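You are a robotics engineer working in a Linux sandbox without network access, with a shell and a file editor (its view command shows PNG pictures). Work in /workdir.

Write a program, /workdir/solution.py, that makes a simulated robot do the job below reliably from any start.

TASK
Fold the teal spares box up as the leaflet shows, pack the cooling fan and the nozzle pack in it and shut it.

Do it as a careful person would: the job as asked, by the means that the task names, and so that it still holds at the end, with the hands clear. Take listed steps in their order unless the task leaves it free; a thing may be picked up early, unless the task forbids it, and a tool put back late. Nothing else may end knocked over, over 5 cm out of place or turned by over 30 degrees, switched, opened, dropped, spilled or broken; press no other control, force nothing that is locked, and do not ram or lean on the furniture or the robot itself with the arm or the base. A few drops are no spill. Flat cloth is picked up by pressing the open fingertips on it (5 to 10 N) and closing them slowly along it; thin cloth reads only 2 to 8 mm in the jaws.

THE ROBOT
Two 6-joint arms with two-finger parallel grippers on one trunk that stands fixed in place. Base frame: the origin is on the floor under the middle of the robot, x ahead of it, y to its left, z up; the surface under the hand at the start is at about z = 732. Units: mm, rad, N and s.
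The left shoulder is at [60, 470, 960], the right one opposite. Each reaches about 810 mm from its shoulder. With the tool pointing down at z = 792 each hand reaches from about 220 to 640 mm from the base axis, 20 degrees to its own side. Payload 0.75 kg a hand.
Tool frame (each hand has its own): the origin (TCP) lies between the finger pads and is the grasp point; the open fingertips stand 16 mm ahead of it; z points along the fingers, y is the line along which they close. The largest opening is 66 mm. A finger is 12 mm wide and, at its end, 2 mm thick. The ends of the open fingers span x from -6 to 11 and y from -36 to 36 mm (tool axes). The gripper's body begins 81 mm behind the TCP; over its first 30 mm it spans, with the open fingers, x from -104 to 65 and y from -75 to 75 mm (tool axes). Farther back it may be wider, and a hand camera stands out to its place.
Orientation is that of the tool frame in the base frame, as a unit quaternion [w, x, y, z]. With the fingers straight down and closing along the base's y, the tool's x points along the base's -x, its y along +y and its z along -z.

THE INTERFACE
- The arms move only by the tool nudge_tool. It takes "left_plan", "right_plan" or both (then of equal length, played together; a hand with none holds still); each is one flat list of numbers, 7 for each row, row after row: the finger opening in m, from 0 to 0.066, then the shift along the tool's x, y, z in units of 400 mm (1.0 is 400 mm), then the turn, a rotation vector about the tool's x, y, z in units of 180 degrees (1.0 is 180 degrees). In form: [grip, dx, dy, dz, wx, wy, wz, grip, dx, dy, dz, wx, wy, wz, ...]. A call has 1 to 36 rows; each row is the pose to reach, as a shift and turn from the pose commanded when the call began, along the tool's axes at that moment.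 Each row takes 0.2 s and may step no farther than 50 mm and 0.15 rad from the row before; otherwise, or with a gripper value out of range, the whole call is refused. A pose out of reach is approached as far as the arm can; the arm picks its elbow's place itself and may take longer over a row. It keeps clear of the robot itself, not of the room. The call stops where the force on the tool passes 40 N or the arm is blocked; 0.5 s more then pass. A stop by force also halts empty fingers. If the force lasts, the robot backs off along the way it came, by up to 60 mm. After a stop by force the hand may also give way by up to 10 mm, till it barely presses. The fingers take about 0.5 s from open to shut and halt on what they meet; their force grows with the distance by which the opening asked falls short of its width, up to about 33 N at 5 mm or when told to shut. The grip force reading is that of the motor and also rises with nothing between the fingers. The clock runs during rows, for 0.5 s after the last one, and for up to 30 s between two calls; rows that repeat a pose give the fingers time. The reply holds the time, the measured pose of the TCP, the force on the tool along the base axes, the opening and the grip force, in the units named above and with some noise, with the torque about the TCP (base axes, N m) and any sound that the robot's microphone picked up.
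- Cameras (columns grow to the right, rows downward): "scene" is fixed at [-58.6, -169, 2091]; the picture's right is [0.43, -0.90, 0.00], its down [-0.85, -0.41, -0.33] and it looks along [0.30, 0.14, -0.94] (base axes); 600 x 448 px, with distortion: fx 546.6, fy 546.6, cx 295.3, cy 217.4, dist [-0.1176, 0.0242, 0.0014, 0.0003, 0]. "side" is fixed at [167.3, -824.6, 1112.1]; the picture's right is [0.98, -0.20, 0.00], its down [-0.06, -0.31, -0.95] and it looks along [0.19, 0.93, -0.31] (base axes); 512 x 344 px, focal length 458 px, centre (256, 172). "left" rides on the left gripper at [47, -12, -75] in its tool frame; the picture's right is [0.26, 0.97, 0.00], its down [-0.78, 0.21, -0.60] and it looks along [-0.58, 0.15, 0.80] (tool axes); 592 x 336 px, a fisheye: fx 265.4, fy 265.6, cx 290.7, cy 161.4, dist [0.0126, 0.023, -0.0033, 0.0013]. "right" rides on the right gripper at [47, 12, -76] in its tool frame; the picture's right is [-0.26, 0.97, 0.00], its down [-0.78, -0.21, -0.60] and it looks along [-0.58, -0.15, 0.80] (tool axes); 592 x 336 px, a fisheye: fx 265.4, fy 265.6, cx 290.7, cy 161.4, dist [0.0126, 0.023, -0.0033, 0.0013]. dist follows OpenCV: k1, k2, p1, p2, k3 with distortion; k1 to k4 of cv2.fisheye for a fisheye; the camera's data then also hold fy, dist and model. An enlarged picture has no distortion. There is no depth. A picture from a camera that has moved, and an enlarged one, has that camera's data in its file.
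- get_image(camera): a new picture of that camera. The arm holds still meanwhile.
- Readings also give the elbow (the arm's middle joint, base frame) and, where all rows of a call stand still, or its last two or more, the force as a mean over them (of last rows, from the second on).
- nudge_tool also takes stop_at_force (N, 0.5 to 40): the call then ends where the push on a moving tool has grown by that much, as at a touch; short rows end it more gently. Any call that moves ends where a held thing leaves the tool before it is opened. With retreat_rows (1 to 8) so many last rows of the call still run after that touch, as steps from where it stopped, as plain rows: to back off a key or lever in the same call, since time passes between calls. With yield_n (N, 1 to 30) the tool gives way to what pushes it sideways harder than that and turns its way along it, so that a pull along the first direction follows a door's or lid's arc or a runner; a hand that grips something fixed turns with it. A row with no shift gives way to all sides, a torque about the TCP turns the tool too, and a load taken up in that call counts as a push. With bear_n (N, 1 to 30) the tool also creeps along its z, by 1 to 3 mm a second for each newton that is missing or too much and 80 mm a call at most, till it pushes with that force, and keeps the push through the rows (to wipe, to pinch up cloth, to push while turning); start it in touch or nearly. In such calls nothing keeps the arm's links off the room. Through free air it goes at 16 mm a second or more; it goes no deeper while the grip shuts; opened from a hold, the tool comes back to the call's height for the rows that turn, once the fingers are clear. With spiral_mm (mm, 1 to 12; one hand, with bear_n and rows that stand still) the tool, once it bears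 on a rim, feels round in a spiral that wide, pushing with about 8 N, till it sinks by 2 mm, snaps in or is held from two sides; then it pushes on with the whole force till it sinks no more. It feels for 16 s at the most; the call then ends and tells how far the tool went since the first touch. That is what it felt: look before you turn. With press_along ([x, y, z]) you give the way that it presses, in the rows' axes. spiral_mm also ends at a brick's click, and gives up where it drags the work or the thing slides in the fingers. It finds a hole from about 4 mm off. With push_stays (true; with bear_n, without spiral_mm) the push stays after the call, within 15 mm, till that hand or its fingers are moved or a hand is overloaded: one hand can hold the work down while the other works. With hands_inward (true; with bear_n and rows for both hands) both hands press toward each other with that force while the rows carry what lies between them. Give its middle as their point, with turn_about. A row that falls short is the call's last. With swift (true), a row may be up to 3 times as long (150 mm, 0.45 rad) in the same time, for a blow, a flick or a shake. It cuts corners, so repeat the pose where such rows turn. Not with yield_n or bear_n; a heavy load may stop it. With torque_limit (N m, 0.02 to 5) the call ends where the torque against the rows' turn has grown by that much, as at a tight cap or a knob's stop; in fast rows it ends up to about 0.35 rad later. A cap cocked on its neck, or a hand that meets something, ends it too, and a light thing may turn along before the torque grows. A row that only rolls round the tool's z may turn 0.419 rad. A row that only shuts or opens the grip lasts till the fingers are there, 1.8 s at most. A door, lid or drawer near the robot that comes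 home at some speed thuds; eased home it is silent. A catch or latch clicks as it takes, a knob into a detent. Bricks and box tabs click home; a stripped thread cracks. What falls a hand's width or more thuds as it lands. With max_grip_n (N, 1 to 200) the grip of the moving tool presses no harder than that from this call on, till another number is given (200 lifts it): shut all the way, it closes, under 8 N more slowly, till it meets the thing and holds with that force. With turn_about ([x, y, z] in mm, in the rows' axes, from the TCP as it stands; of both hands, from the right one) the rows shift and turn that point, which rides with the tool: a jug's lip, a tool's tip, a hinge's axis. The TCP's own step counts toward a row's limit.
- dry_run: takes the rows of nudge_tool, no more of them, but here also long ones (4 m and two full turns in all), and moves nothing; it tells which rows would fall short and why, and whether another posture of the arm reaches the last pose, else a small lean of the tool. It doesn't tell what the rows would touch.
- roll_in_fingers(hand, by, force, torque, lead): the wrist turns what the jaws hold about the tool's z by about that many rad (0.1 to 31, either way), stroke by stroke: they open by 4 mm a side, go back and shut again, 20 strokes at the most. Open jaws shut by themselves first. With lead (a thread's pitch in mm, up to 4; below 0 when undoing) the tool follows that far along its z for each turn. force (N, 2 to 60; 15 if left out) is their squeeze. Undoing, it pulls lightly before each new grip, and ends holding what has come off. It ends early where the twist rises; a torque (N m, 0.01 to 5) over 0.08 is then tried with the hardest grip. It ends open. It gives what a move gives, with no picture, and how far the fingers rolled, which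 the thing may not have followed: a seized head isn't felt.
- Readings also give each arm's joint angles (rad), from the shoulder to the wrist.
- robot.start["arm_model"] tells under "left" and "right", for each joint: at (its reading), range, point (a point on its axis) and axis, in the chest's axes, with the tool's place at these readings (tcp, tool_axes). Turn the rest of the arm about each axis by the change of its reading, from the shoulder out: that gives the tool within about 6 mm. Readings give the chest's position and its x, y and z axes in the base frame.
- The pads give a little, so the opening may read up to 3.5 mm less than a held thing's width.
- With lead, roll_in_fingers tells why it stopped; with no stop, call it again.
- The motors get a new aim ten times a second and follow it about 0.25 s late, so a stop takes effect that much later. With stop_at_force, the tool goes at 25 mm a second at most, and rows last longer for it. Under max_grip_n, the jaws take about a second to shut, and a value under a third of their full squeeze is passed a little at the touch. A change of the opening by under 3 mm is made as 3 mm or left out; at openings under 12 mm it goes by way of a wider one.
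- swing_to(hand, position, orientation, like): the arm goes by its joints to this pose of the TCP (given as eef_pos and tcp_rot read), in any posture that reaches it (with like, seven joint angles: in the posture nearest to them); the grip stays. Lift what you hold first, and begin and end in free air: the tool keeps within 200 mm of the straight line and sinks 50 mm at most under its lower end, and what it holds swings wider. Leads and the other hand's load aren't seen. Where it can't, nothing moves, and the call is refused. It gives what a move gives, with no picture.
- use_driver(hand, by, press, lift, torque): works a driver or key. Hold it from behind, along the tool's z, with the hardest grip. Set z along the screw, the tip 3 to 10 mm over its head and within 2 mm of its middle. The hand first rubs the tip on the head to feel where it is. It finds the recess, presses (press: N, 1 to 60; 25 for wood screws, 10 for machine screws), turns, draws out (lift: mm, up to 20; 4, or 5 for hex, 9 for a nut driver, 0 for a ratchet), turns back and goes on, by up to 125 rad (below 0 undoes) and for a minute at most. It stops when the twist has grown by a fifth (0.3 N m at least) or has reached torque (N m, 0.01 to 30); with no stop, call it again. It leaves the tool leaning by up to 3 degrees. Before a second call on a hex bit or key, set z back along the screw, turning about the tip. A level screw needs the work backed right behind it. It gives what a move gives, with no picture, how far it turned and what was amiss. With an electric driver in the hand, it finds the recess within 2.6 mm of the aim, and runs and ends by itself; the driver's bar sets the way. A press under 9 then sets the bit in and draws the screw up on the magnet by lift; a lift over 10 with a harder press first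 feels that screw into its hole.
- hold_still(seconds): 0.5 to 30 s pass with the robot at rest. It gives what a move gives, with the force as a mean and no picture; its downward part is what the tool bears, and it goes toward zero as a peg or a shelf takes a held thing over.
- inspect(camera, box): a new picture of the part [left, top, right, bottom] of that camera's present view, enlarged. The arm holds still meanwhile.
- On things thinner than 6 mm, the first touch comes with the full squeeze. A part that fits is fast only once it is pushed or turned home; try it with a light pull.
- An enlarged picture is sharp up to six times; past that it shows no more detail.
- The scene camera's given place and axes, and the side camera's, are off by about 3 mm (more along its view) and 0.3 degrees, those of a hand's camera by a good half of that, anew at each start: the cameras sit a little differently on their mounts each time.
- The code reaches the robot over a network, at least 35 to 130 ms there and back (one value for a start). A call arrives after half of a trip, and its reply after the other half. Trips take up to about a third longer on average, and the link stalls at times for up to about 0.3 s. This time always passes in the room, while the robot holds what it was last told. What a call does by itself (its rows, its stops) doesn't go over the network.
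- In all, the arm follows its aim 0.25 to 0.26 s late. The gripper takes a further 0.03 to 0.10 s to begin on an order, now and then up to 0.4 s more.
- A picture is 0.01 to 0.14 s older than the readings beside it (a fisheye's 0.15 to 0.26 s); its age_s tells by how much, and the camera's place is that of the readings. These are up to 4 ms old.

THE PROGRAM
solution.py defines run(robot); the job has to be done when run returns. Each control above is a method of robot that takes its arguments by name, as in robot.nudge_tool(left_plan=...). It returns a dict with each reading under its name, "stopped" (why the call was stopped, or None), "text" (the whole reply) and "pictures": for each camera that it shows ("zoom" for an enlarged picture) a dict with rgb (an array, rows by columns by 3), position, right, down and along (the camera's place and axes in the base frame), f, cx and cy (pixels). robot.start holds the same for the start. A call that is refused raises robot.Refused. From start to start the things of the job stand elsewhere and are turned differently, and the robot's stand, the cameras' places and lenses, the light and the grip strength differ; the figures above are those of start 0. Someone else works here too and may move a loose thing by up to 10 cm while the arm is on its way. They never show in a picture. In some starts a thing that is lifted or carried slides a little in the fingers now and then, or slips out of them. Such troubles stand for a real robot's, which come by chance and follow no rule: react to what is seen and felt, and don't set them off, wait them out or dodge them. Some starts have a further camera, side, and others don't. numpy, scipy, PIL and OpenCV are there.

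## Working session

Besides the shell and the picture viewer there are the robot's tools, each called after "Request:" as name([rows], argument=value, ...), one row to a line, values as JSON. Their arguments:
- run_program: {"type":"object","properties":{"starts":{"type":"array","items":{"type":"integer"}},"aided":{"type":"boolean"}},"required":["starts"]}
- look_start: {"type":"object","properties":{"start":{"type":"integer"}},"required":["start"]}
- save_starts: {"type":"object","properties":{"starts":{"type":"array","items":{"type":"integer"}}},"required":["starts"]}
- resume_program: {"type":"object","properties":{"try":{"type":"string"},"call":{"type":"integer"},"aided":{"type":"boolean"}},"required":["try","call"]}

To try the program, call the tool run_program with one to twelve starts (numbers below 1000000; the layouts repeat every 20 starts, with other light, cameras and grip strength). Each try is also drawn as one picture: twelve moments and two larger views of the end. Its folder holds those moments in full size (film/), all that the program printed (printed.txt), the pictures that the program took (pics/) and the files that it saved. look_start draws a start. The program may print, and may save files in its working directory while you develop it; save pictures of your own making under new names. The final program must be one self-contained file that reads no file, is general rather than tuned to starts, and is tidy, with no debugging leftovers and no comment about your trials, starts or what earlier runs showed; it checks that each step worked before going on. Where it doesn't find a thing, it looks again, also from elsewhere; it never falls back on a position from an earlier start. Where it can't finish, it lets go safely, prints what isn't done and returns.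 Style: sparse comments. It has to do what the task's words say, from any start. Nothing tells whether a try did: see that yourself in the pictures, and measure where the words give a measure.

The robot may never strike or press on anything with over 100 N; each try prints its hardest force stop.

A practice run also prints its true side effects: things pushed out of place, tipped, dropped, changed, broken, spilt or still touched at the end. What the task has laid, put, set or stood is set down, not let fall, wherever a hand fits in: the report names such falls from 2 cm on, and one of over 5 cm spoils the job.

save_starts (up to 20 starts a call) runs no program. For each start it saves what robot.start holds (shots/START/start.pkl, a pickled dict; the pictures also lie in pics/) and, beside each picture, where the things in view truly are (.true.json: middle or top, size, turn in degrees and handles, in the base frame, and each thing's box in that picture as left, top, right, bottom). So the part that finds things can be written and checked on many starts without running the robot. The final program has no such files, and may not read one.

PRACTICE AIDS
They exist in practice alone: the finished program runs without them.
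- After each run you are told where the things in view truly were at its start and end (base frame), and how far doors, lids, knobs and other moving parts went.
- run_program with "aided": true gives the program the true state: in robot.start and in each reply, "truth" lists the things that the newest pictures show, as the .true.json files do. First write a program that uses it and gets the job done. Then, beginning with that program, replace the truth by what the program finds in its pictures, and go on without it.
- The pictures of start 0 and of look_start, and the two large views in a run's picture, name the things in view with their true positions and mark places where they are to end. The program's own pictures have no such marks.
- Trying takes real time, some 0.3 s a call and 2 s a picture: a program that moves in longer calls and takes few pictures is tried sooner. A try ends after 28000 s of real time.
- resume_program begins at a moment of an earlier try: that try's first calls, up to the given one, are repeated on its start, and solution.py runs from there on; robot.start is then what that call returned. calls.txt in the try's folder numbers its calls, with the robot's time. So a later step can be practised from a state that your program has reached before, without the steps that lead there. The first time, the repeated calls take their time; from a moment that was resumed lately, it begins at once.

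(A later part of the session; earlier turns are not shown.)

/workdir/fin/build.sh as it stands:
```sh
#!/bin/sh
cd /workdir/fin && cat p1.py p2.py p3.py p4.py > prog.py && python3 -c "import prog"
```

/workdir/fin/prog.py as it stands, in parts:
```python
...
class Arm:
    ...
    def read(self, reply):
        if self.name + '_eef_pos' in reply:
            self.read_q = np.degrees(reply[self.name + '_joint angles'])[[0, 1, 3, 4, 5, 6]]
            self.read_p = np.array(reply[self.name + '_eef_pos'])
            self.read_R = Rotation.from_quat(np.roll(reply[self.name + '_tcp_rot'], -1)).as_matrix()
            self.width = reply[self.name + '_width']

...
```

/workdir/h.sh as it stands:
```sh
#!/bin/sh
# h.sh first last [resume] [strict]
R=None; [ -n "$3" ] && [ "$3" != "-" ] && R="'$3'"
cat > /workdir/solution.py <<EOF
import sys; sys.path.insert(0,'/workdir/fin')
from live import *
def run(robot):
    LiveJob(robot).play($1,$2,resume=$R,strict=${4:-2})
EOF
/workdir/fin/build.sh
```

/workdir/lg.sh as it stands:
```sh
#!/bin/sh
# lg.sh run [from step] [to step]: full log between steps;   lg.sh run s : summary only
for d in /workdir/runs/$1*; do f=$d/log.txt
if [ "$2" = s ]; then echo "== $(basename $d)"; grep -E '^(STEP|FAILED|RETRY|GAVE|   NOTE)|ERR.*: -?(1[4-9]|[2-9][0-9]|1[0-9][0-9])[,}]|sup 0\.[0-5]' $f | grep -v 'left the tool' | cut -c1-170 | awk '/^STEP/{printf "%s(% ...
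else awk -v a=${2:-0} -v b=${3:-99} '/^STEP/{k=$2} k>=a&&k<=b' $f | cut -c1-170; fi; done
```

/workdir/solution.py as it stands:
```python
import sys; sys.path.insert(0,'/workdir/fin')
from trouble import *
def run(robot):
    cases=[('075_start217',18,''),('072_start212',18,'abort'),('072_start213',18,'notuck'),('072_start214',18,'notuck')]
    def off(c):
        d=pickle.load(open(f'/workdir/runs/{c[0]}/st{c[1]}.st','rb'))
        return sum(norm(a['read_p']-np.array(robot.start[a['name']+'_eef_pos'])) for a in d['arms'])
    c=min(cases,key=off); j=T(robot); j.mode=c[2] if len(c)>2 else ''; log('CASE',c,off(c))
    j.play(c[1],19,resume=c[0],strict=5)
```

Request:
resume_program(try="072_start213", call=360, aided=true)

```text
start 213: the program ran to its end; ended at 899 s after 61 calls; force stops 0; side effects: none; picture: runs/080_start213/film.png
truly, at the start (base frame, mm): teal spares box middle [449.0, 37.0, 733.0], turned 164.0 degrees; cooling fan middle [482.0, 395.0, 742.0], turned 17.0 degrees; teal spares box inside top [449.0, 36.0, 735.0], turned 164.0 degrees; nozzle pack middle [574.0, -229.0, 741.0], turned -13.0 degrees; teal spares box right lid wing middle [297.0, -121.0, 733.0], turned to 0.0 degrees (shut 90.0, open 0.0); teal spares box lid middle [396.0, -147.0, 733.0], turned to -0.0 degrees (shut 90.0, open 0.0); teal spares box right back ear middle [313.0, -25.0, 733.0], turned to 0.0 degrees (shut 90.0, open 0.0); teal spares box back wall middle [422.0, -57.0, 733.0], turned to -0.0 degrees (shut 90.0, open 0.0); teal spares box lid flap middle [371.0, -231.0, 733.0], turned to 0.0 degrees (shut 90.0, open 0.0); teal spares box left lid wing middle [493.0, -178.0, 733.0], turned to 0.0 degrees (shut 90.0, open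 0.0); teal spares box right side middle [340.0, 69.0, 733.0], turned to -0.0 degrees (shut 90.0, open 0.0); teal spares box left back ear middle [530.0, -88.0, 733.0], turned to 0.0 degrees (shut 90.0, open 0.0); teal spares box right front ear middle [368.0, 162.0, 733.0], turned to -0.0 degrees (shut 90.0, open 0.0); teal spares box inner wall middle [493.0, 189.0, 733.0], turned to -0.0 degrees (shut 90.0, open 0.0); teal spares box wall top middle [485.0, 160.0, 733.0], turned to -0.0 degrees (shut 90.0, open 0.0); teal spares box front wall middle [476.0, 132.0, 733.0], turned to -0.0 degrees (shut 90.0, open 0.0)
truly, at the end (base frame, mm): teal spares box middle [418.0, -2.0, 733.0], turned -175.0 degrees; cooling fan middle [440.0, 9.0, 745.0], turned 5.0 degrees; nozzle pack middle [378.0, -24.0, 744.0], turned 2.0 degrees; teal spares box right front ear middle [355.0, 61.0, 760.0], turned to 89.6 degrees (shut 90.0, open 0.0); teal spares box right back ear middle [368.0, -76.0, 760.0], turned to 89.6 degrees (shut 90.0, open 0.0); teal spares box right lid wing middle [337.0, -14.0, 766.0], turned to 89.1 degrees (shut 90.0, open 0.0); teal spares box right side middle [332.0, -10.0, 760.0], turned to 89.4 degrees (shut 90.0, open 0.0); teal spares box wall top middle [412.0, 66.0, 787.0], turned to 87.0 degrees (shut 90.0, open 0.0); teal spares box front wall middle [412.0, 70.0, 760.0], turned to 89.5 degrees (shut 90.0, open 0.0); teal spares box inner wall middle [412.0, 62.0, 761.0], turned to 92.3 degrees (shut 90.0, open 0.0); teal spares box lid flap middle [413.0, 58.0, 763.0], turned to 86.8 degrees (shut 90.0, open 0.0); teal spares box back wall middle [425.0, -74.0, 760.0], turned to 87.6 degrees (shut 90.0, open 0.0); teal spares box lid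 middle [419.0, -9.0, 786.0], turned to 92.9 degrees (shut 90.0, open 0.0)
truly, parts that move: teal spares box right lid wing turns from 90 (shut) to 0 (open) degrees: 0 at the start, 0 to 90.4 on the way, 89.1 at the end; teal spares box lid turns from 90 (shut) to 0 (open) degrees: -0 at the start, -0.1 to 92.9 on the way, 92.9 at the end; teal spares box right back ear turns from 90 (shut) to 0 (open) degrees: 0 at the start, 0 to 95.5 on the way, 89.6 at the end; teal spares box back wall turns from 90 (shut) to 0 (open) degrees: -0 at the start, -0 to 90.7 on the way, 87.6 at the end; teal spares box lid flap turns from 90 (shut) to 0 (open) degrees: 0 at the start, 0 to 98.4 on the way, 86.8 at the end; teal spares box left lid wing turns from 90 (shut) to 0 (open) degrees: 0 at the start, 0 to 93.9 on the way, 92.8 at the end; teal spares box right side turns from 90 (shut) to 0 (open) degrees: -0 at the start, -0 to 89.4 on the way, 89.4 at the end; teal spares box left back ear turns from 90 (shut) to 0 (open) degrees: 0 at the start, 0 to 95.7 on the way, 89.5 at the end
Could not shut the lid: the back wall is at 57 degrees, the lid is at 43 degrees.
done up to 19 real 229
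```

```bash
cd /workdir; ./lg.sh 072_start214 15 15 | grep -v LOOK | cut -c1-150; ./h.sh 0 19 - 5; awk 'length>120' fin/prog.py; python -m pyflakes fin/prog.py 2>&1 | head
```

```text
STEP 15 pack the cooling fan call 330 real 882
CARRY cooling fan [683. 385. 732.] 0.0 ([682.0, 379.0, 742.0], 87.0) to [426.1  10.  735. ]
   333 approach:776 [402.8  -2.5 183. ]   F* e[1,-1,-1] f[-1,1,2] w66
   335 carry:1410 [402.8  -2.5 183. ]   F* e[-2,0,1] f[0,1,2] w66
   336 carry:1411 [402.8  -2.5 183. ]   F* e[1,1,-1] f[-7,1,-2] w0
FAILED the cooling fan is not in the grip
   337 clear:769 [402.9  -2.5 183. ]   F* e[-1,-2,0] f[1,0,-2] w0
RETRY 15 1
CARRY cooling fan [741.5 364.  732. ] 0.0 ([738.0, 360.0, 742.0], 87.0) to [426.1  10.  735. ]
   342 approach:776 [402.8  -2.5 183. ]   F* e[2,0,-2] f[6,-1,1] w64
FAILED the left hand cannot reach [729. 366. 764.]
   344 clear:769 [402.9  -2.5 183. ]   F* e[1,-1,1] f[-3,0,0] w64
RETRY 15 2
CARRY cooling fan [741.5 364.  732. ] 0.0 ([738.0, 360.0, 742.0], 87.0) to [627.5 367.5 732. ]
   350 approach:776 [402.8  -2.5 183. ]   F* e[0,-1,-2] f[-1,0,2] w64
   352 carry:1410 [402.9  -2.5 183. ]   F* e[1,-1,1] f[6,-2,1] w64
   353 carry:1411 [402.9  -2.5 183. ]   F* e[0,-1,0] f[5,-1,4] w40
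   354 carry:1415 [402.9  -2.5 183. ]   F* e[2,-1,-3] f[-6,1,-3] w40
   355 carry:1417 [402.8  -2.5 183. ]   F* e[1,0,-1] f[-5,1,-3] w40
   356 carry:1419 [402.8  -2.5 183. ]   F* e[2,1,1] f[2,-1,10] w40
   357 carry:1425 [402.8  -2.5 183. ]   F* e[-2,0,3] f[0,0,-1] w50
   358 carry:1426 [402.8  -2.5 183. ]   F* e[1,0,1] f[1,0,-3] w50
   359 clear:769 [402.8  -2.5 183. ]   F* e[0,0,0] f[-1,1,-3] w50
CARRY cooling fan [639.5 368.5 732. ] 6.0 ([638.0, 363.0, 742.0], 96.0) to [426.1  10.  735. ]
   363 approach:776 [402.8  -2.5 183. ]   F* e[1,1,-1] f[0,1,1] w65
   365 carry:1410 [402.8  -2.5 183. ]   F* e[0,0,0] f[4,0,1] w65
   366 carry:1411 [402.8  -2.5 183. ]   F* e[-1,-1,0] f[4,-1,2] w39
   367 carry:1415 [402.8  -2.5 183. ]   F* e[0,-1,-1] f[0,0,-3] w39
   368 carry:1417 [402.8  -2.5 183.1]   F* e[0,0,-1] f[0,1,1] w39
   369 carry:1419 [402.8  -2.5 183.1]   F* e[1,0,2] f[0,2,9] w39
   370 carry:1425 [402.8  -2.6 183.1]   F* e[-1,3,6] f[-1,2,0] w49
   371 carry:1426 [402.8  -2.6 183.1]   F* e[0,-1,-1] f[0,0,-2] w49
   372 clear:769 [402.8  -2.6 183.1]   F* e[1,0,-2] f[0,0,-2] w49
python3.13: No module named pyflakes
```

```bash
cd /workdir; python - <<'EOF'
import ast,re,collections
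s=open('fin/prog.py').read(); t=ast.parse(s)
words=collections.Counter(re.findall(r'[A-Za-z_]\w*',s))
for n in ast.walk(t):
    names=[]
    if isinstance(n,(ast.FunctionDef,ast.ClassDef)): names=[n.name]
    elif isinstance(n,ast.Name) and isinstance(n.ctx,ast.Store): names=[n.id]
    elif isinstance(n,ast.alias): names=[n.asname or n.name]
    elif isinstance(n,ast.Attribute) and isinstance(n.ctx,ast.Store): names=[n.attr]
    for x in names:
        if words[x]<2: print('unused',x)
for f in ast.walk(t):
    if isinstance(f,ast.FunctionDef):
        st={n.id for n in ast.walk(f) if isinstance(n,ast.Name) and isinstance(n.ctx,ast.Store)}|{a.arg for a in f.args.args}
        ld={n.id for n in ast.walk(f) if isinstance(n,ast.Name) and isinstance(n.ctx,ast.Load)}
        u=st-ld-{'_','self','attempt'}
        if u: print(f.name,u)
EOF
cp fin/prog.py solution.py; cp fin/prog.py tmp/prog_v080.py
```

```text
unused run
unused __getitem__
solids {'R', 'wrist'}
outline {'pitch'}
```

Request:
run_program(starts=[220,221,222,223,224,225,226,227,228,229], aided=false)

```text
start 220: the program ran to its end; ended at 845 s after 407 calls; force stops 0; side effects: none; picture: runs/081_start220/film.png
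truly, at the start (base frame, mm): teal spares box middle [380.0, 132.0, 733.0], turned -21.0 degrees; cooling fan middle [591.0, 404.0, 742.0], turned -98.0 degrees; teal spares box inside top [380.0, 134.0, 735.0], turned -21.0 degrees; nozzle pack middle [360.0, -297.0, 741.0], turned -132.0 degrees; teal spares box lid flap middle [478.0, 394.0, 733.0], turned to 0.0 degrees (shut 90.0, open 0.0); teal spares box lid middle [447.0, 311.0, 733.0], turned to 0.0 degrees (shut 90.0, open 0.0); teal spares box right lid wing middle [544.0, 278.0, 733.0], turned to 0.0 degrees (shut 90.0, open 0.0); teal spares box inner wall middle [324.0, -15.0, 733.0], turned to -0.0 degrees (shut 90.0, open 0.0); teal spares box wall top middle [334.0, 12.0, 733.0], turned to -0.0 degrees (shut 90.0, open 0.0); teal spares box front wall middle [345.0, 40.0, 733.0], turned to -0.0 degrees (shut 90.0, open 0.0); teal spares box left lid wing middle [353.0, 350.0, 733.0], turned to 0.0 degrees (shut 90.0, open 0.0); teal spares box right front ear middle [451.0, 1.0, 733.0], turned to -0.0 degrees (shut 90.0, open 0.0); teal spares box back wall middle [414.0, 224.0, 733.0], turned to -0.0 degrees (shut 90.0, open 0.0); teal spares box right back ear middle [520.0, 184.0, 733.0], turned to 0.0 degrees (shut 90.0, open 0.0); teal spares box left front ear middle [239.0, 81.0, 733.0], turned to -0.0 degrees (shut 90.0, open 0.0); teal spares box left back ear middle [308.0, 263.0, 733.0], turned to 0.0 degrees (shut 90.0, open 0.0)
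truly, at the end (base frame, mm): teal spares box middle [402.0, -6.0, 733.0], turned -3.0 degrees; cooling fan middle [367.0, 12.0, 745.0], turned -90.0 degrees; teal spares box inside top [402.0, -4.0, 735.0], turned -3.0 degrees; nozzle pack middle [426.0, -16.0, 744.0], turned -178.0 degrees; teal spares box left front ear middle [340.0, -71.0, 760.0], turned to 89.6 degrees (shut 90.0, open 0.0); teal spares box left back ear middle [348.0, 66.0, 760.0], turned to 89.9 degrees (shut 90.0, open 0.0); teal spares box left side middle [315.0, -1.0, 760.0], turned to 89.3 degrees (shut 90.0, open 0.0); teal spares box left lid wing middle [321.0, 3.0, 766.0], turned to 92.9 degrees (shut 90.0, open 0.0); teal spares box wall top middle [398.0, -74.0, 787.0], turned to 86.6 degrees (shut 90.0, open 0.0); teal spares box front wall middle [398.0, -78.0, 760.0], turned to 89.5 degrees (shut 90.0, open 0.0); teal spares box inner wall middle [398.0, -70.0, 761.0], turned to 92.7 degrees (shut 90.0, open 0.0); teal spares box lid flap middle [398.0, -66.0, 764.0], turned to 87.3 degrees (shut 90.0, open 0.0); teal spares box back wall middle [406.0, 67.0, 760.0], turned to 87.7 degrees (shut 90.0, open 0.0); stepper driver middle [390.0, -405.0, 752.0], turned -90.0 degrees; teal spares box lid middle [402.0, 1.0, 786.0], turned to 92.5 degrees (shut 90.0, open 0.0)
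truly, parts that move: teal spares box lid flap turns from 90 (shut) to 0 (open) degrees: 0 at the start, -10.9 to 120.2 on the way, 87.3 at the end; teal spares box lid turns from 90 (shut) to 0 (open) degrees: 0 at the start, -0.8 to 92.5 on the way, 92.5 at the end; teal spares box right lid wing turns from 90 (shut) to 0 (open) degrees: 0 at the start, 0 to 157.1 on the way, 92.9 at the end; teal spares box inner wall turns from 90 (shut) to 0 (open) degrees: -0 at the start, -0 to 114.9 on the way, 92.7 at the end; teal spares box wall top turns from 90 (shut) to 0 (open) degrees: -0 at the start, -0 to 88.5 on the way, 86.6 at the end; teal spares box front wall turns from 90 (shut) to 0 (open) degrees: -0 at the start, -0.1 to 91.2 on the way, 89.5 at the end; teal spares box left lid wing turns from 90 (shut) to 0 (open) degrees: 0 at the start, -0.2 to 157.2 on the way, 92.9 at the end; teal spares box right front ear turns from 90 (shut) to 0 (open) degrees: -0 at the start, -5.2 to 161.3 on the way, 89.6 at the end
The box is folded, packed and shut.

start 221: the program ran to its end; ended at 946 s after 460 calls; force stops 1, the hardest at 40 N; side effects: none; picture: runs/081_start221/film.png
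truly, at the start (base frame, mm): teal spares box middle [420.0, 202.0, 733.0], turned 160.0 degrees; cooling fan middle [477.0, 435.0, 742.0], turned 96.0 degrees; teal spares box inside top [420.0, 200.0, 735.0], turned 160.0 degrees; nozzle pack middle [483.0, -178.0, 741.0], turned -175.0 degrees; teal spares box right lid wing middle [258.0, 54.0, 733.0], turned to 0.0 degrees (shut 90.0, open 0.0); teal spares box lid middle [355.0, 22.0, 733.0], turned to -0.0 degrees (shut 90.0, open 0.0); teal spares box lid flap middle [325.0, -61.0, 733.0], turned to 0.0 degrees (shut 90.0, open 0.0); teal spares box right back ear middle [281.0, 149.0, 733.0], turned to 0.0 degrees (shut 90.0, open 0.0); teal spares box back wall middle [387.0, 109.0, 733.0], turned to -0.0 degrees (shut 90.0, open 0.0); teal spares box left lid wing middle [450.0, -16.0, 733.0], turned to 0.0 degrees (shut 90.0, open 0.0); teal spares box right front ear middle [347.0, 332.0, 733.0], turned to -0.0 degrees (shut 90.0, open 0.0); teal spares box inner wall middle [474.0, 350.0, 733.0], turned to -0.0 degrees (shut 90.0, open 0.0); teal spares box wall top middle [464.0, 322.0, 733.0], turned to -0.0 degrees (shut 90.0, open 0.0); teal spares box left back ear middle [493.0, 72.0, 733.0], turned to 0.0 degrees (shut 90.0, open 0.0); teal spares box front wall middle [454.0, 294.0, 733.0], turned to -0.0 degrees (shut 90.0, open 0.0); teal spares box right side middle [314.0, 240.0, 733.0], turned to -0.0 degrees (shut 90.0, open 0.0)
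truly, at the end (base frame, mm): teal spares box middle [402.0, 9.0, 733.0], turned -173.0 degrees; cooling fan middle [423.0, 19.0, 745.0], turned 90.0 degrees; teal spares box inside top [403.0, 7.0, 735.0], turned -173.0 degrees; nozzle pack middle [365.0, -9.0, 744.0], turned 91.0 degrees; teal spares box right front ear middle [338.0, 71.0, 760.0], turned to 89.6 degrees (shut 90.0, open 0.0); teal spares box right back ear middle [353.0, -65.0, 760.0], turned to 90.5 degrees (shut 90.0, open 0.0); teal spares box right lid wing middle [321.0, -4.0, 766.0], turned to 88.0 degrees (shut 90.0, open 0.0); teal spares box right side middle [316.0, -1.0, 760.0], turned to 89.4 degrees (shut 90.0, open 0.0); teal spares box wall top middle [395.0, 77.0, 786.0], turned to 91.1 degrees (shut 90.0, open 0.0); teal spares box front wall middle [394.0, 80.0, 760.0], turned to 89.5 degrees (shut 90.0, open 0.0); teal spares box inner wall middle [395.0, 73.0, 760.0], turned to 88.2 degrees (shut 90.0, open 0.0); teal spares box lid flap middle [396.0, 69.0, 763.0], turned to 87.1 degrees (shut 90.0, open 0.0); teal spares box back wall middle [411.0, -63.0, 760.0], turned to 87.8 degrees (shut 90.0, open 0.0); teal spares box lid middle [403.0, 2.0, 786.0], turned to 92.7 degrees (shut 90.0, open 0.0); stepper driver middle [440.0, -355.0, 752.0], turned -90.0 degrees
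truly, parts that move: teal spares box right lid wing turns from 90 (shut) to 0 (open) degrees: 0 at the start, -0.2 to 148.9 on the way, 88 at the end; teal spares box lid turns from 90 (shut) to 0 (open) degrees: -0 at the start, -1.4 to 92.7 on the way, 92.7 at the end; teal spares box lid flap turns from 90 (shut) to 0 (open) degrees: 0 at the start, -10.4 to 126.2 on the way, 87.1 at the end; teal spares box right back ear turns from 90 (shut) to 0 (open) degrees: 0 at the start, -13.7 to 161.5 on the way, 90.5 at the end; teal spares box back wall turns from 90 (shut) to 0 (open) degrees: -0 at the start, -1 to 90.6 on the way, 87.8 at the end; teal spares box left lid wing turns from 90 (shut) to 0 (open) degrees: 0 at the start, -0.4 to 157.1 on the way, 93.1 at the end; teal spares box right front ear turns from 90 (shut) to 0 (open) degrees: -0 at the start, -13.7 to 163.7 on the way, 89.6 at the end; teal spares box inner wall turns from 90 (shut) to 0 (open) degrees: -0 at the start, -0 to 110.7 on the way, 88.2 at the end
Could not fold up the near side: stopped in row 3 (left hand): the force on the tool passed its limit at 40 N (the readings are from after the stop); the commanded pose is now the measured one, the near side is at 6 degrees.
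The box is folded, packed and shut.

start 222: the program ran to its end; ended at 870 s after 414 calls; force stops 0; side effects: none; picture: runs/081_start222/film.png
truly, at the start (base frame, mm): teal spares box middle [429.0, 133.0, 733.0], turned -169.0 degrees; cooling fan middle [371.0, 354.0, 742.0], turned -167.0 degrees; teal spares box inside top [429.0, 131.0, 735.0], turned -169.0 degrees; nozzle pack middle [579.0, -296.0, 741.0], turned 151.0 degrees; teal spares box inner wall middle [398.0, 287.0, 733.0], turned to -0.0 degrees (shut 90.0, open 0.0); teal spares box wall top middle [404.0, 258.0, 733.0], turned to -0.0 degrees (shut 90.0, open 0.0); teal spares box left front ear middle [521.0, 250.0, 733.0], turned to -0.0 degrees (shut 90.0, open 0.0); teal spares box front wall middle [410.0, 229.0, 733.0], turned to -0.0 degrees (shut 90.0, open 0.0); teal spares box left side middle [540.0, 154.0, 733.0], turned to -0.0 degrees (shut 90.0, open 0.0); teal spares box right front ear middle [299.0, 207.0, 733.0], turned to -0.0 degrees (shut 90.0, open 0.0); teal spares box right lid wing middle [366.0, -78.0, 733.0], turned to 0.0 degrees (shut 90.0, open 0.0); teal spares box right back ear middle [336.0, 15.0, 733.0], turned to 0.0 degrees (shut 90.0, open 0.0); teal spares box right side middle [317.0, 111.0, 733.0], turned to -0.0 degrees (shut 90.0, open 0.0); teal spares box left back ear middle [558.0, 58.0, 733.0], turned to 0.0 degrees (shut 90.0, open 0.0); teal spares box back wall middle [447.0, 36.0, 733.0], turned to -0.0 degrees (shut 90.0, open 0.0); teal spares box lid middle [465.0, -55.0, 733.0], turned to 0.0 degrees (shut 90.0, open 0.0)
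truly, at the end (base frame, mm): teal spares box middle [404.0, 16.0, 733.0], turned -175.0 degrees; cooling fan middle [426.0, 26.0, 745.0], turned -89.0 degrees; teal spares box inside top [404.0, 15.0, 735.0], turned -175.0 degrees; nozzle pack middle [368.0, -2.0, 744.0], turned -179.0 degrees; teal spares box right front ear middle [340.0, 80.0, 760.0], turned to 89.6 degrees (shut 90.0, open 0.0); teal spares box right back ear middle [353.0, -56.0, 760.0], turned to 90.3 degrees (shut 90.0, open 0.0); teal spares box right side middle [317.0, 9.0, 760.0], turned to 89.3 degrees (shut 90.0, open 0.0); teal spares box right lid wing middle [323.0, 5.0, 766.0], turned to 93.0 degrees (shut 90.0, open 0.0); teal spares box wall top middle [398.0, 85.0, 787.0], turned to 86.9 degrees (shut 90.0, open 0.0); teal spares box front wall middle [397.0, 88.0, 760.0], turned to 89.5 degrees (shut 90.0, open 0.0); teal spares box inner wall middle [398.0, 81.0, 761.0], turned to 92.3 degrees (shut 90.0, open 0.0); teal spares box lid flap middle [398.0, 77.0, 764.0], turned to 87.4 degrees (shut 90.0, open 0.0); teal spares box back wall middle [410.0, -56.0, 760.0], turned to 87.7 degrees (shut 90.0, open 0.0); teal spares box lid middle [404.0, 9.0, 786.0], turned to 92.3 degrees (shut 90.0, open 0.0)
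truly, parts that move: teal spares box inner wall turns from 90 (shut) to 0 (open) degrees: -0 at the start, -0 to 115 on the way, 92.3 at the end; teal spares box wall top turns from 90 (shut) to 0 (open) degrees: -0 at the start, -0 to 88.9 on the way, 86.9 at the end; teal spares box left front ear turns from 90 (shut) to 0 (open) degrees: -0 at the start, -9.1 to 163.4 on the way, 89.6 at the end; teal spares box front wall turns from 90 (shut) to 0 (open) degrees: -0 at the start, -0.1 to 91.2 on the way, 89.5 at the end; teal spares box left side turns from 90 (shut) to 0 (open) degrees: -0 at the start, -0 to 139.1 on the way, 90.9 at the end; teal spares box right front ear turns from 90 (shut) to 0 (open) degrees: -0 at the start, -14.3 to 162.1 on the way, 89.6 at the end; teal spares box right lid wing turns from 90 (shut) to 0 (open) degrees: 0 at the start, -0.1 to 157 on the way, 93 at the end; teal spares box right back ear turns from 90 (shut) to 0 (open) degrees: 0 at the start, -14.3 to 163.5 on the way, 90.3 at the end
The box is folded, packed and shut.

start 223: the program ran to its end; ended at 897 s after 435 calls; force stops 0; side effects: none; picture: runs/081_start223/film.png
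truly, at the start (base frame, mm): teal spares box middle [358.0, 30.0, 733.0], turned -150.0 degrees; cooling fan middle [471.0, 310.0, 742.0], turned -88.0 degrees; teal spares box inside top [359.0, 28.0, 735.0], turned -150.0 degrees; nozzle pack middle [316.0, -356.0, 741.0], turned -140.0 degrees; teal spares box right lid wing middle [366.0, -190.0, 733.0], turned to 0.0 degrees (shut 90.0, open 0.0); teal spares box left front ear middle [408.0, 170.0, 733.0], turned to -0.0 degrees (shut 90.0, open 0.0); teal spares box lid middle [453.0, -137.0, 733.0], turned to -0.0 degrees (shut 90.0, open 0.0); teal spares box right back ear middle [309.0, -111.0, 733.0], turned to 0.0 degrees (shut 90.0, open 0.0); teal spares box back wall middle [407.0, -56.0, 733.0], turned to -0.0 degrees (shut 90.0, open 0.0); teal spares box wall top middle [295.0, 141.0, 733.0], turned to -0.0 degrees (shut 90.0, open 0.0); teal spares box front wall middle [310.0, 115.0, 733.0], turned to -0.0 degrees (shut 90.0, open 0.0); teal spares box inner wall middle [280.0, 166.0, 733.0], turned to -0.0 degrees (shut 90.0, open 0.0); teal spares box lid flap middle [497.0, -213.0, 733.0], turned to 0.0 degrees (shut 90.0, open 0.0); teal spares box left side middle [457.0, 86.0, 733.0], turned to -0.0 degrees (shut 90.0, open 0.0); teal spares box left lid wing middle [543.0, -89.0, 733.0], turned to 0.0 degrees (shut 90.0, open 0.0); teal spares box right side middle [260.0, -27.0, 733.0], turned to -0.0 degrees (shut 90.0, open 0.0)
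truly, at the end (base frame, mm): teal spares box middle [409.0, 7.0, 733.0], turned 177.0 degrees; cooling fan middle [430.0, 16.0, 745.0], turned -90.0 degrees; teal spares box inside top [409.0, 5.0, 735.0], turned 177.0 degrees; nozzle pack middle [370.0, -4.0, 744.0], turned -180.0 degrees; teal spares box right front ear middle [355.0, 78.0, 760.0], turned to 89.6 degrees (shut 90.0, open 0.0); teal spares box right back ear middle [349.0, -57.0, 760.0], turned to 92.8 degrees (shut 90.0, open 0.0); teal spares box right side middle [323.0, 11.0, 760.0], turned to 89.3 degrees (shut 90.0, open 0.0); teal spares box right lid wing middle [327.0, 7.0, 766.0], turned to 88.0 degrees (shut 90.0, open 0.0); teal spares box wall top middle [413.0, 76.0, 787.0], turned to 86.6 degrees (shut 90.0, open 0.0); teal spares box front wall middle [413.0, 79.0, 760.0], turned to 89.5 degrees (shut 90.0, open 0.0); teal spares box lid flap middle [412.0, 68.0, 764.0], turned to 87.7 degrees (shut 90.0, open 0.0); teal spares box inner wall middle [412.0, 72.0, 761.0], turned to 92.6 degrees (shut 90.0, open 0.0); teal spares box back wall middle [406.0, -65.0, 760.0], turned to 88.0 degrees (shut 90.0, open 0.0); teal spares box lid middle [409.0, 0.0, 786.0], turned to 92.1 degrees (shut 90.0, open 0.0); stepper driver middle [390.0, -455.0, 752.0], turned -90.0 degrees
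truly, parts that move: teal spares box right lid wing turns from 90 (shut) to 0 (open) degrees: 0 at the start, 0 to 151.2 on the way, 88 at the end; teal spares box left front ear turns from 90 (shut) to 0 (open) degrees: -0 at the start, -10.5 to 172 on the way, 89.6 at the end; teal spares box lid turns from 90 (shut) to 0 (open) degrees: -0 at the start, -2.6 to 92.1 on the way, 92.1 at the end; teal spares box right back ear turns from 90 (shut) to 0 (open) degrees: 0 at the start, -12.1 to 162.7 on the way, 92.8 at the end; teal spares box back wall turns from 90 (shut) to 0 (open) degrees: -0 at the start, -1.2 to 90.7 on the way, 88 at the end; teal spares box wall top turns from 90 (shut) to 0 (open) degrees: -0 at the start, -0 to 88.9 on the way, 86.6 at the end; teal spares box front wall turns from 90 (shut) to 0 (open) degrees: -0 at the start, -0.1 to 91.4 on the way, 89.5 at the end; teal spares box inner wall turns from 90 (shut) to 0 (open) degrees: -0 at the start, -0 to 117.6 on the way, 92.6 at the end
Could not fold the near wing: the near wing is at 85 degrees.
Could not fold the far wing: the far wing is at 56 degrees.
The box is folded, packed and shut.

start 224: the program ran to its end; ended at 820 s after 404 calls; force stops 0; side effects: none; picture: runs/081_start224/film.png
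truly, at the start (base frame, mm): teal spares box middle [427.0, 192.0, 733.0], turned 153.0 degrees; cooling fan middle [377.0, 451.0, 742.0], turned 96.0 degrees; teal spares box inside top [426.0, 191.0, 735.0], turned 153.0 degrees; nozzle pack middle [418.0, -183.0, 741.0], turned 45.0 degrees; teal spares box lid flap middle [300.0, -56.0, 733.0], turned to 0.0 degrees (shut 90.0, open 0.0); teal spares box lid middle [340.0, 22.0, 733.0], turned to -0.0 degrees (shut 90.0, open 0.0); teal spares box right lid wing middle [248.0, 66.0, 733.0], turned to 0.0 degrees (shut 90.0, open 0.0); teal spares box left lid wing middle [429.0, -27.0, 733.0], turned to 0.0 degrees (shut 90.0, open 0.0); teal spares box back wall middle [382.0, 105.0, 733.0], turned to -0.0 degrees (shut 90.0, open 0.0); teal spares box right back ear middle [282.0, 157.0, 733.0], turned to 0.0 degrees (shut 90.0, open 0.0); teal spares box left back ear middle [483.0, 54.0, 733.0], turned to 0.0 degrees (shut 90.0, open 0.0); teal spares box right front ear middle [371.0, 331.0, 733.0], turned to -0.0 degrees (shut 90.0, open 0.0); teal spares box right side middle [327.0, 244.0, 733.0], turned to -0.0 degrees (shut 90.0, open 0.0); teal spares box front wall middle [472.0, 280.0, 733.0], turned to -0.0 degrees (shut 90.0, open 0.0); teal spares box wall top middle [486.0, 307.0, 733.0], turned to -0.0 degrees (shut 90.0, open 0.0); teal spares box inner wall middle [499.0, 333.0, 733.0], turned to -0.0 degrees (shut 90.0, open 0.0)
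truly, at the end (base frame, mm): teal spares box middle [405.0, 11.0, 733.0], turned -175.0 degrees; cooling fan middle [422.0, 22.0, 745.0], turned -179.0 degrees; teal spares box inside top [405.0, 9.0, 735.0], turned -175.0 degrees; nozzle pack middle [368.0, -8.0, 744.0], turned 2.0 degrees; teal spares box right front ear middle [342.0, 75.0, 760.0], turned to 89.6 degrees (shut 90.0, open 0.0); teal spares box right back ear middle [353.0, -61.0, 760.0], turned to 90.6 degrees (shut 90.0, open 0.0); teal spares box right side middle [319.0, 4.0, 760.0], turned to 89.4 degrees (shut 90.0, open 0.0); teal spares box right lid wing middle [325.0, 1.0, 766.0], turned to 93.7 degrees (shut 90.0, open 0.0); stepper driver middle [390.0, -355.0, 752.0], turned -90.0 degrees; teal spares box wall top middle [399.0, 79.0, 787.0], turned to 86.5 degrees (shut 90.0, open 0.0); teal spares box front wall middle [399.0, 83.0, 760.0], turned to 89.5 degrees (shut 90.0, open 0.0); teal spares box inner wall middle [400.0, 76.0, 761.0], turned to 92.7 degrees (shut 90.0, open 0.0); teal spares box lid flap middle [400.0, 71.0, 764.0], turned to 87.1 degrees (shut 90.0, open 0.0); stepper driver middle [390.0, -410.0, 752.0], turned 0.0 degrees; teal spares box back wall middle [411.0, -61.0, 760.0], turned to 87.7 degrees (shut 90.0, open 0.0); teal spares box lid middle [406.0, 4.0, 786.0], turned to 92.6 degrees (shut 90.0, open 0.0)
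truly, parts that move: teal spares box lid flap turns from 90 (shut) to 0 (open) degrees: 0 at the start, -10.3 to 119.4 on the way, 87.1 at the end; teal spares box lid turns from 90 (shut) to 0 (open) degrees: -0 at the start, -0.9 to 92.6 on the way, 92.6 at the end; teal spares box right lid wing turns from 90 (shut) to 0 (open) degrees: 0 at the start, 0 to 157.8 on the way, 93.7 at the end; teal spares box left lid wing turns from 90 (shut) to 0 (open) degrees: 0 at the start, -0.2 to 158 on the way, 93.4 at the end; teal spares box back wall turns from 90 (shut) to 0 (open) degrees: -0 at the start, -0.9 to 90.6 on the way, 87.7 at the end; teal spares box right back ear turns from 90 (shut) to 0 (open) degrees: 0 at the start, -11.7 to 161.5 on the way, 90.6 at the end; teal spares box left back ear turns from 90 (shut) to 0 (open) degrees: 0 at the start, -9.8 to 160.7 on the way, 93.7 at the end; teal spares box right front ear turns from 90 (shut) to 0 (open) degrees: -0 at the start, -11.7 to 162.8 on the way, 89.6 at the end
The box is folded, packed and shut.

start 225: the program ran to its end; ended at 803 s after 388 calls; force stops 0; side effects: none; picture: runs/081_start225/film.png
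truly, at the start (base frame, mm): teal spares box middle [450.0, 42.0, 733.0], turned -6.0 degrees; cooling fan middle [367.0, 396.0, 742.0], turned -39.0 degrees; teal spares box inside top [451.0, 43.0, 735.0], turned -6.0 degrees; nozzle pack middle [548.0, -338.0, 741.0], turned -62.0 degrees; teal spares box left back ear middle [348.0, 150.0, 733.0], turned to 0.0 degrees (shut 90.0, open 0.0); teal spares box left lid wing middle [368.0, 245.0, 733.0], turned to 0.0 degrees (shut 90.0, open 0.0); teal spares box back wall middle [460.0, 140.0, 733.0], turned to -0.0 degrees (shut 90.0, open 0.0); teal spares box lid middle [469.0, 232.0, 733.0], turned to 0.0 degrees (shut 90.0, open 0.0); teal spares box left front ear middle [328.0, -44.0, 733.0], turned to -0.0 degrees (shut 90.0, open 0.0); teal spares box inner wall middle [435.0, -115.0, 733.0], turned to -0.0 degrees (shut 90.0, open 0.0); teal spares box wall top middle [438.0, -86.0, 733.0], turned to -0.0 degrees (shut 90.0, open 0.0); teal spares box left side middle [338.0, 53.0, 733.0], turned to -0.0 degrees (shut 90.0, open 0.0); teal spares box front wall middle [441.0, -56.0, 733.0], turned to -0.0 degrees (shut 90.0, open 0.0); teal spares box lid flap middle [478.0, 320.0, 733.0], turned to 0.0 degrees (shut 90.0, open 0.0); teal spares box right lid wing middle [571.0, 225.0, 733.0], turned to 0.0 degrees (shut 90.0, open 0.0); teal spares box right back ear middle [572.0, 128.0, 733.0], turned to 0.0 degrees (shut 90.0, open 0.0)
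truly, at the end (base frame, mm): teal spares box middle [400.0, -11.0, 733.0], turned -3.0 degrees; cooling fan middle [361.0, 8.0, 745.0], turned -1.0 degrees; teal spares box inside top [400.0, -9.0, 735.0], turned -3.0 degrees; nozzle pack middle [416.0, -20.0, 744.0], turned -180.0 degrees; teal spares box left front ear middle [338.0, -76.0, 760.0], turned to 89.6 degrees (shut 90.0, open 0.0); teal spares box left back ear middle [346.0, 61.0, 760.0], turned to 89.8 degrees (shut 90.0, open 0.0); teal spares box left side middle [313.0, -6.0, 760.0], turned to 89.3 degrees (shut 90.0, open 0.0); teal spares box left lid wing middle [319.0, -2.0, 766.0], turned to 94.1 degrees (shut 90.0, open 0.0); teal spares box wall top middle [395.0, -79.0, 787.0], turned to 86.4 degrees (shut 90.0, open 0.0); teal spares box front wall middle [395.0, -83.0, 760.0], turned to 89.5 degrees (shut 90.0, open 0.0); teal spares box inner wall middle [396.0, -76.0, 761.0], turned to 92.8 degrees (shut 90.0, open 0.0); teal spares box lid flap middle [396.0, -71.0, 764.0], turned to 87.2 degrees (shut 90.0, open 0.0); teal spares box back wall middle [404.0, 62.0, 760.0], turned to 87.7 degrees (shut 90.0, open 0.0); teal spares box lid middle [400.0, -4.0, 786.0], turned to 92.5 degrees (shut 90.0, open 0.0)
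truly, parts that move: teal spares box left back ear turns from 90 (shut) to 0 (open) degrees: 0 at the start, -13.4 to 161.3 on the way, 89.8 at the end; teal spares box left lid wing turns from 90 (shut) to 0 (open) degrees: 0 at the start, -0.6 to 158.9 on the way, 94.1 at the end; teal spares box back wall turns from 90 (shut) to 0 (open) degrees: -0 at the start, -1.2 to 90.6 on the way, 87.7 at the end; teal spares box lid turns from 90 (shut) to 0 (open) degrees: 0 at the start, -1 to 92.5 on the way, 92.5 at the end; teal spares box left front ear turns from 90 (shut) to 0 (open) degrees: -0 at the start, -13.4 to 163.1 on the way, 89.6 at the end; teal spares box inner wall turns from 90 (shut) to 0 (open) degrees: -0 at the start, -0 to 118 on the way, 92.8 at the end; teal spares box wall top turns from 90 (shut) to 0 (open) degrees: -0 at the start, -0 to 88.4 on the way, 86.4 at the end; teal spares box left side turns from 90 (shut) to 0 (open) degrees: -0 at the start, -0.1 to 141.1 on the way, 89.3 at the end
The box is folded, packed and shut.

start 226: the program ran to its end; ended at 858 s after 409 calls; force stops 0; side effects: none; picture: runs/081_start226/film.png
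truly, at the start (base frame, mm): teal spares box middle [407.0, 111.0, 733.0], turned 146.0 degrees; cooling fan middle [409.0, 360.0, 742.0], turned 99.0 degrees; teal spares box inside top [406.0, 110.0, 735.0], turned 146.0 degrees; nozzle pack middle [479.0, -149.0, 741.0], turned -84.0 degrees; teal spares box right front ear middle [367.0, 255.0, 733.0], turned to -0.0 degrees (shut 90.0, open 0.0); teal spares box lid middle [300.0, -47.0, 733.0], turned to -0.0 degrees (shut 90.0, open 0.0); teal spares box left lid wing middle [383.0, -107.0, 733.0], turned to 0.0 degrees (shut 90.0, open 0.0); teal spares box back wall middle [352.0, 30.0, 733.0], turned to -0.0 degrees (shut 90.0, open 0.0); teal spares box left back ear middle [446.0, -33.0, 733.0], turned to 0.0 degrees (shut 90.0, open 0.0); teal spares box wall top middle [478.0, 218.0, 733.0], turned to -0.0 degrees (shut 90.0, open 0.0); teal spares box right side middle [313.0, 174.0, 733.0], turned to -0.0 degrees (shut 90.0, open 0.0); teal spares box front wall middle [462.0, 193.0, 733.0], turned to -0.0 degrees (shut 90.0, open 0.0); teal spares box inner wall middle [495.0, 242.0, 733.0], turned to -0.0 degrees (shut 90.0, open 0.0); teal spares box lid flap middle [251.0, -121.0, 733.0], turned to 0.0 degrees (shut 90.0, open 0.0); teal spares box right lid wing middle [214.0, 7.0, 733.0], turned to 0.0 degrees (shut 90.0, open 0.0); teal spares box right back ear middle [258.0, 93.0, 733.0], turned to 0.0 degrees (shut 90.0, open 0.0)
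truly, at the end (base frame, mm): teal spares box middle [405.0, 11.0, 733.0], turned -176.0 degrees; cooling fan middle [427.0, 20.0, 745.0], turned 90.0 degrees; teal spares box inside top [405.0, 10.0, 735.0], turned -176.0 degrees; nozzle pack middle [369.0, -7.0, 744.0], turned -179.0 degrees; teal spares box right front ear middle [343.0, 76.0, 760.0], turned to 89.6 degrees (shut 90.0, open 0.0); teal spares box right back ear middle [352.0, -60.0, 760.0], turned to 90.6 degrees (shut 90.0, open 0.0); teal spares box right side middle [318.0, 6.0, 760.0], turned to 89.3 degrees (shut 90.0, open 0.0); teal spares box right lid wing middle [324.0, 2.0, 766.0], turned to 93.1 degrees (shut 90.0, open 0.0); teal spares box wall top middle [400.0, 80.0, 787.0], turned to 87.1 degrees (shut 90.0, open 0.0); teal spares box front wall middle [400.0, 83.0, 760.0], turned to 89.5 degrees (shut 90.0, open 0.0); teal spares box inner wall middle [401.0, 76.0, 761.0], turned to 92.1 degrees (shut 90.0, open 0.0); teal spares box lid flap middle [401.0, 72.0, 764.0], turned to 87.3 degrees (shut 90.0, open 0.0); teal spares box back wall middle [410.0, -61.0, 760.0], turned to 87.7 degrees (shut 90.0, open 0.0); teal spares box lid middle [405.0, 4.0, 786.0], turned to 92.5 degrees (shut 90.0, open 0.0); stepper driver middle [390.0, -455.0, 752.0], turned -90.0 degrees
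truly, parts that move: teal spares box right front ear turns from 90 (shut) to 0 (open) degrees: -0 at the start, -9.1 to 161.6 on the way, 89.6 at the end; teal spares box lid turns from 90 (shut) to 0 (open) degrees: -0 at the start, -0.6 to 92.5 on the way, 92.5 at the end; teal spares box left lid wing turns from 90 (shut) to 0 (open) degrees: 0 at the start, 0 to 156.4 on the way, 91.5 at the end; teal spares box back wall turns from 90 (shut) to 0 (open) degrees: -0 at the start, -1.2 to 90.6 on the way, 87.7 at the end; teal spares box left back ear turns from 90 (shut) to 0 (open) degrees: 0 at the start, -7.8 to 160.3 on the way, 93 at the end; teal spares box wall top turns from 90 (shut) to 0 (open) degrees: -0 at the start, -0 to 88.8 on the way, 87.1 at the end; teal spares box right side turns from 90 (shut) to 0 (open) degrees: -0 at the start, -0 to 139.1 on the way, 89.3 at the end; teal spares box front wall turns from 90 (shut) to 0 (open) degrees: -0 at the start, -0.1 to 91.2 on the way, 89.5 at the end
The box is folded, packed and shut.

start 227: the program ran to its end; ended at 845 s after 419 calls; force stops 0; side effects: none; picture: runs/081_start227/film.png
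truly, at the start (base frame, mm): teal spares box middle [398.0, 86.0, 733.0], turned -168.0 degrees; cooling fan middle [388.0, 345.0, 742.0], turned 99.0 degrees; teal spares box inside top [398.0, 84.0, 735.0], turned -168.0 degrees; nozzle pack middle [584.0, -213.0, 741.0], turned -108.0 degrees; stepper driver middle [440.0, -565.0, 752.0], turned -90.0 degrees; stepper driver middle [495.0, -565.0, 752.0], turned 0.0 degrees; stepper driver middle [440.0, -510.0, 752.0], turned 0.0 degrees; relay middle [547.0, -540.0, 755.0], turned 0.0 degrees; stepper driver middle [440.0, -455.0, 752.0], turned -90.0 degrees; processor module middle [495.0, -475.0, 750.0], turned -90.0 degrees; teal spares box wall top middle [372.0, 211.0, 733.0], turned to -0.0 degrees (shut 90.0, open 0.0); teal spares box front wall middle [378.0, 182.0, 733.0], turned to -0.0 degrees (shut 90.0, open 0.0); teal spares box inner wall middle [366.0, 240.0, 733.0], turned to -0.0 degrees (shut 90.0, open 0.0); memory card middle [547.0, -470.0, 750.0], turned -90.0 degrees; teal spares box right front ear middle [268.0, 158.0, 733.0], turned to -0.0 degrees (shut 90.0, open 0.0); teal spares box left front ear middle [489.0, 204.0, 733.0], turned to -0.0 degrees (shut 90.0, open 0.0)
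truly, at the end (base frame, mm): teal spares box middle [402.0, -1.0, 733.0], turned -177.0 degrees; cooling fan middle [421.0, 9.0, 745.0], turned -180.0 degrees; teal spares box inside top [402.0, -3.0, 735.0], turned -177.0 degrees; nozzle pack middle [362.0, -22.0, 744.0], turned 180.0 degrees; teal spares box right front ear middle [341.0, 64.0, 760.0], turned to 89.6 degrees (shut 90.0, open 0.0); teal spares box right back ear middle [349.0, -71.0, 760.0], turned to 91.6 degrees (shut 90.0, open 0.0); teal spares box right side middle [316.0, -6.0, 760.0], turned to 89.3 degrees (shut 90.0, open 0.0); teal spares box right lid wing middle [322.0, -9.0, 766.0], turned to 93.4 degrees (shut 90.0, open 0.0); teal spares box wall top middle [398.0, 68.0, 787.0], turned to 87.5 degrees (shut 90.0, open 0.0); teal spares box front wall middle [398.0, 71.0, 760.0], turned to 89.5 degrees (shut 90.0, open 0.0); teal spares box inner wall middle [399.0, 64.0, 761.0], turned to 91.7 degrees (shut 90.0, open 0.0); teal spares box lid flap middle [399.0, 59.0, 764.0], turned to 87.6 degrees (shut 90.0, open 0.0); teal spares box back wall middle [406.0, -73.0, 760.0], turned to 87.8 degrees (shut 90.0, open 0.0); teal spares box lid middle [403.0, -8.0, 786.0], turned to 92.2 degrees (shut 90.0, open 0.0)
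truly, parts that move: teal spares box wall top turns from 90 (shut) to 0 (open) degrees: -0 at the start, -0 to 89.3 on the way, 87.5 at the end; teal spares box front wall turns from 90 (shut) to 0 (open) degrees: -0 at the start, -0.1 to 91.4 on the way, 89.5 at the end; teal spares box inner wall turns from 90 (shut) to 0 (open) degrees: -0 at the start, -0 to 115.6 on the way, 91.7 at the end; teal spares box right front ear turns from 90 (shut) to 0 (open) degrees: -0 at the start, -13.3 to 164.6 on the way, 89.6 at the end; teal spares box left front ear turns from 90 (shut) to 0 (open) degrees: -0 at the start, -12.8 to 163 on the way, 89.6 at the end; teal spares box right side turns from 90 (shut) to 0 (open) degrees: -0 at the start, -0 to 141.1 on the way, 89.3 at the end; teal spares box right lid wing turns from 90 (shut) to 0 (open) degrees: 0 at the start, -0.3 to 157.9 on the way, 93.4 at the end; teal spares box right back ear turns from 90 (shut) to 0 (open) degrees: 0 at the start, -13.3 to 163.3 on the way, 91.6 at the end
The box is folded, packed and shut.

start 228: the program ran to its end; ended at 910 s after 443 calls; force stops 0; side effects: none; picture: runs/081_start228/film.png
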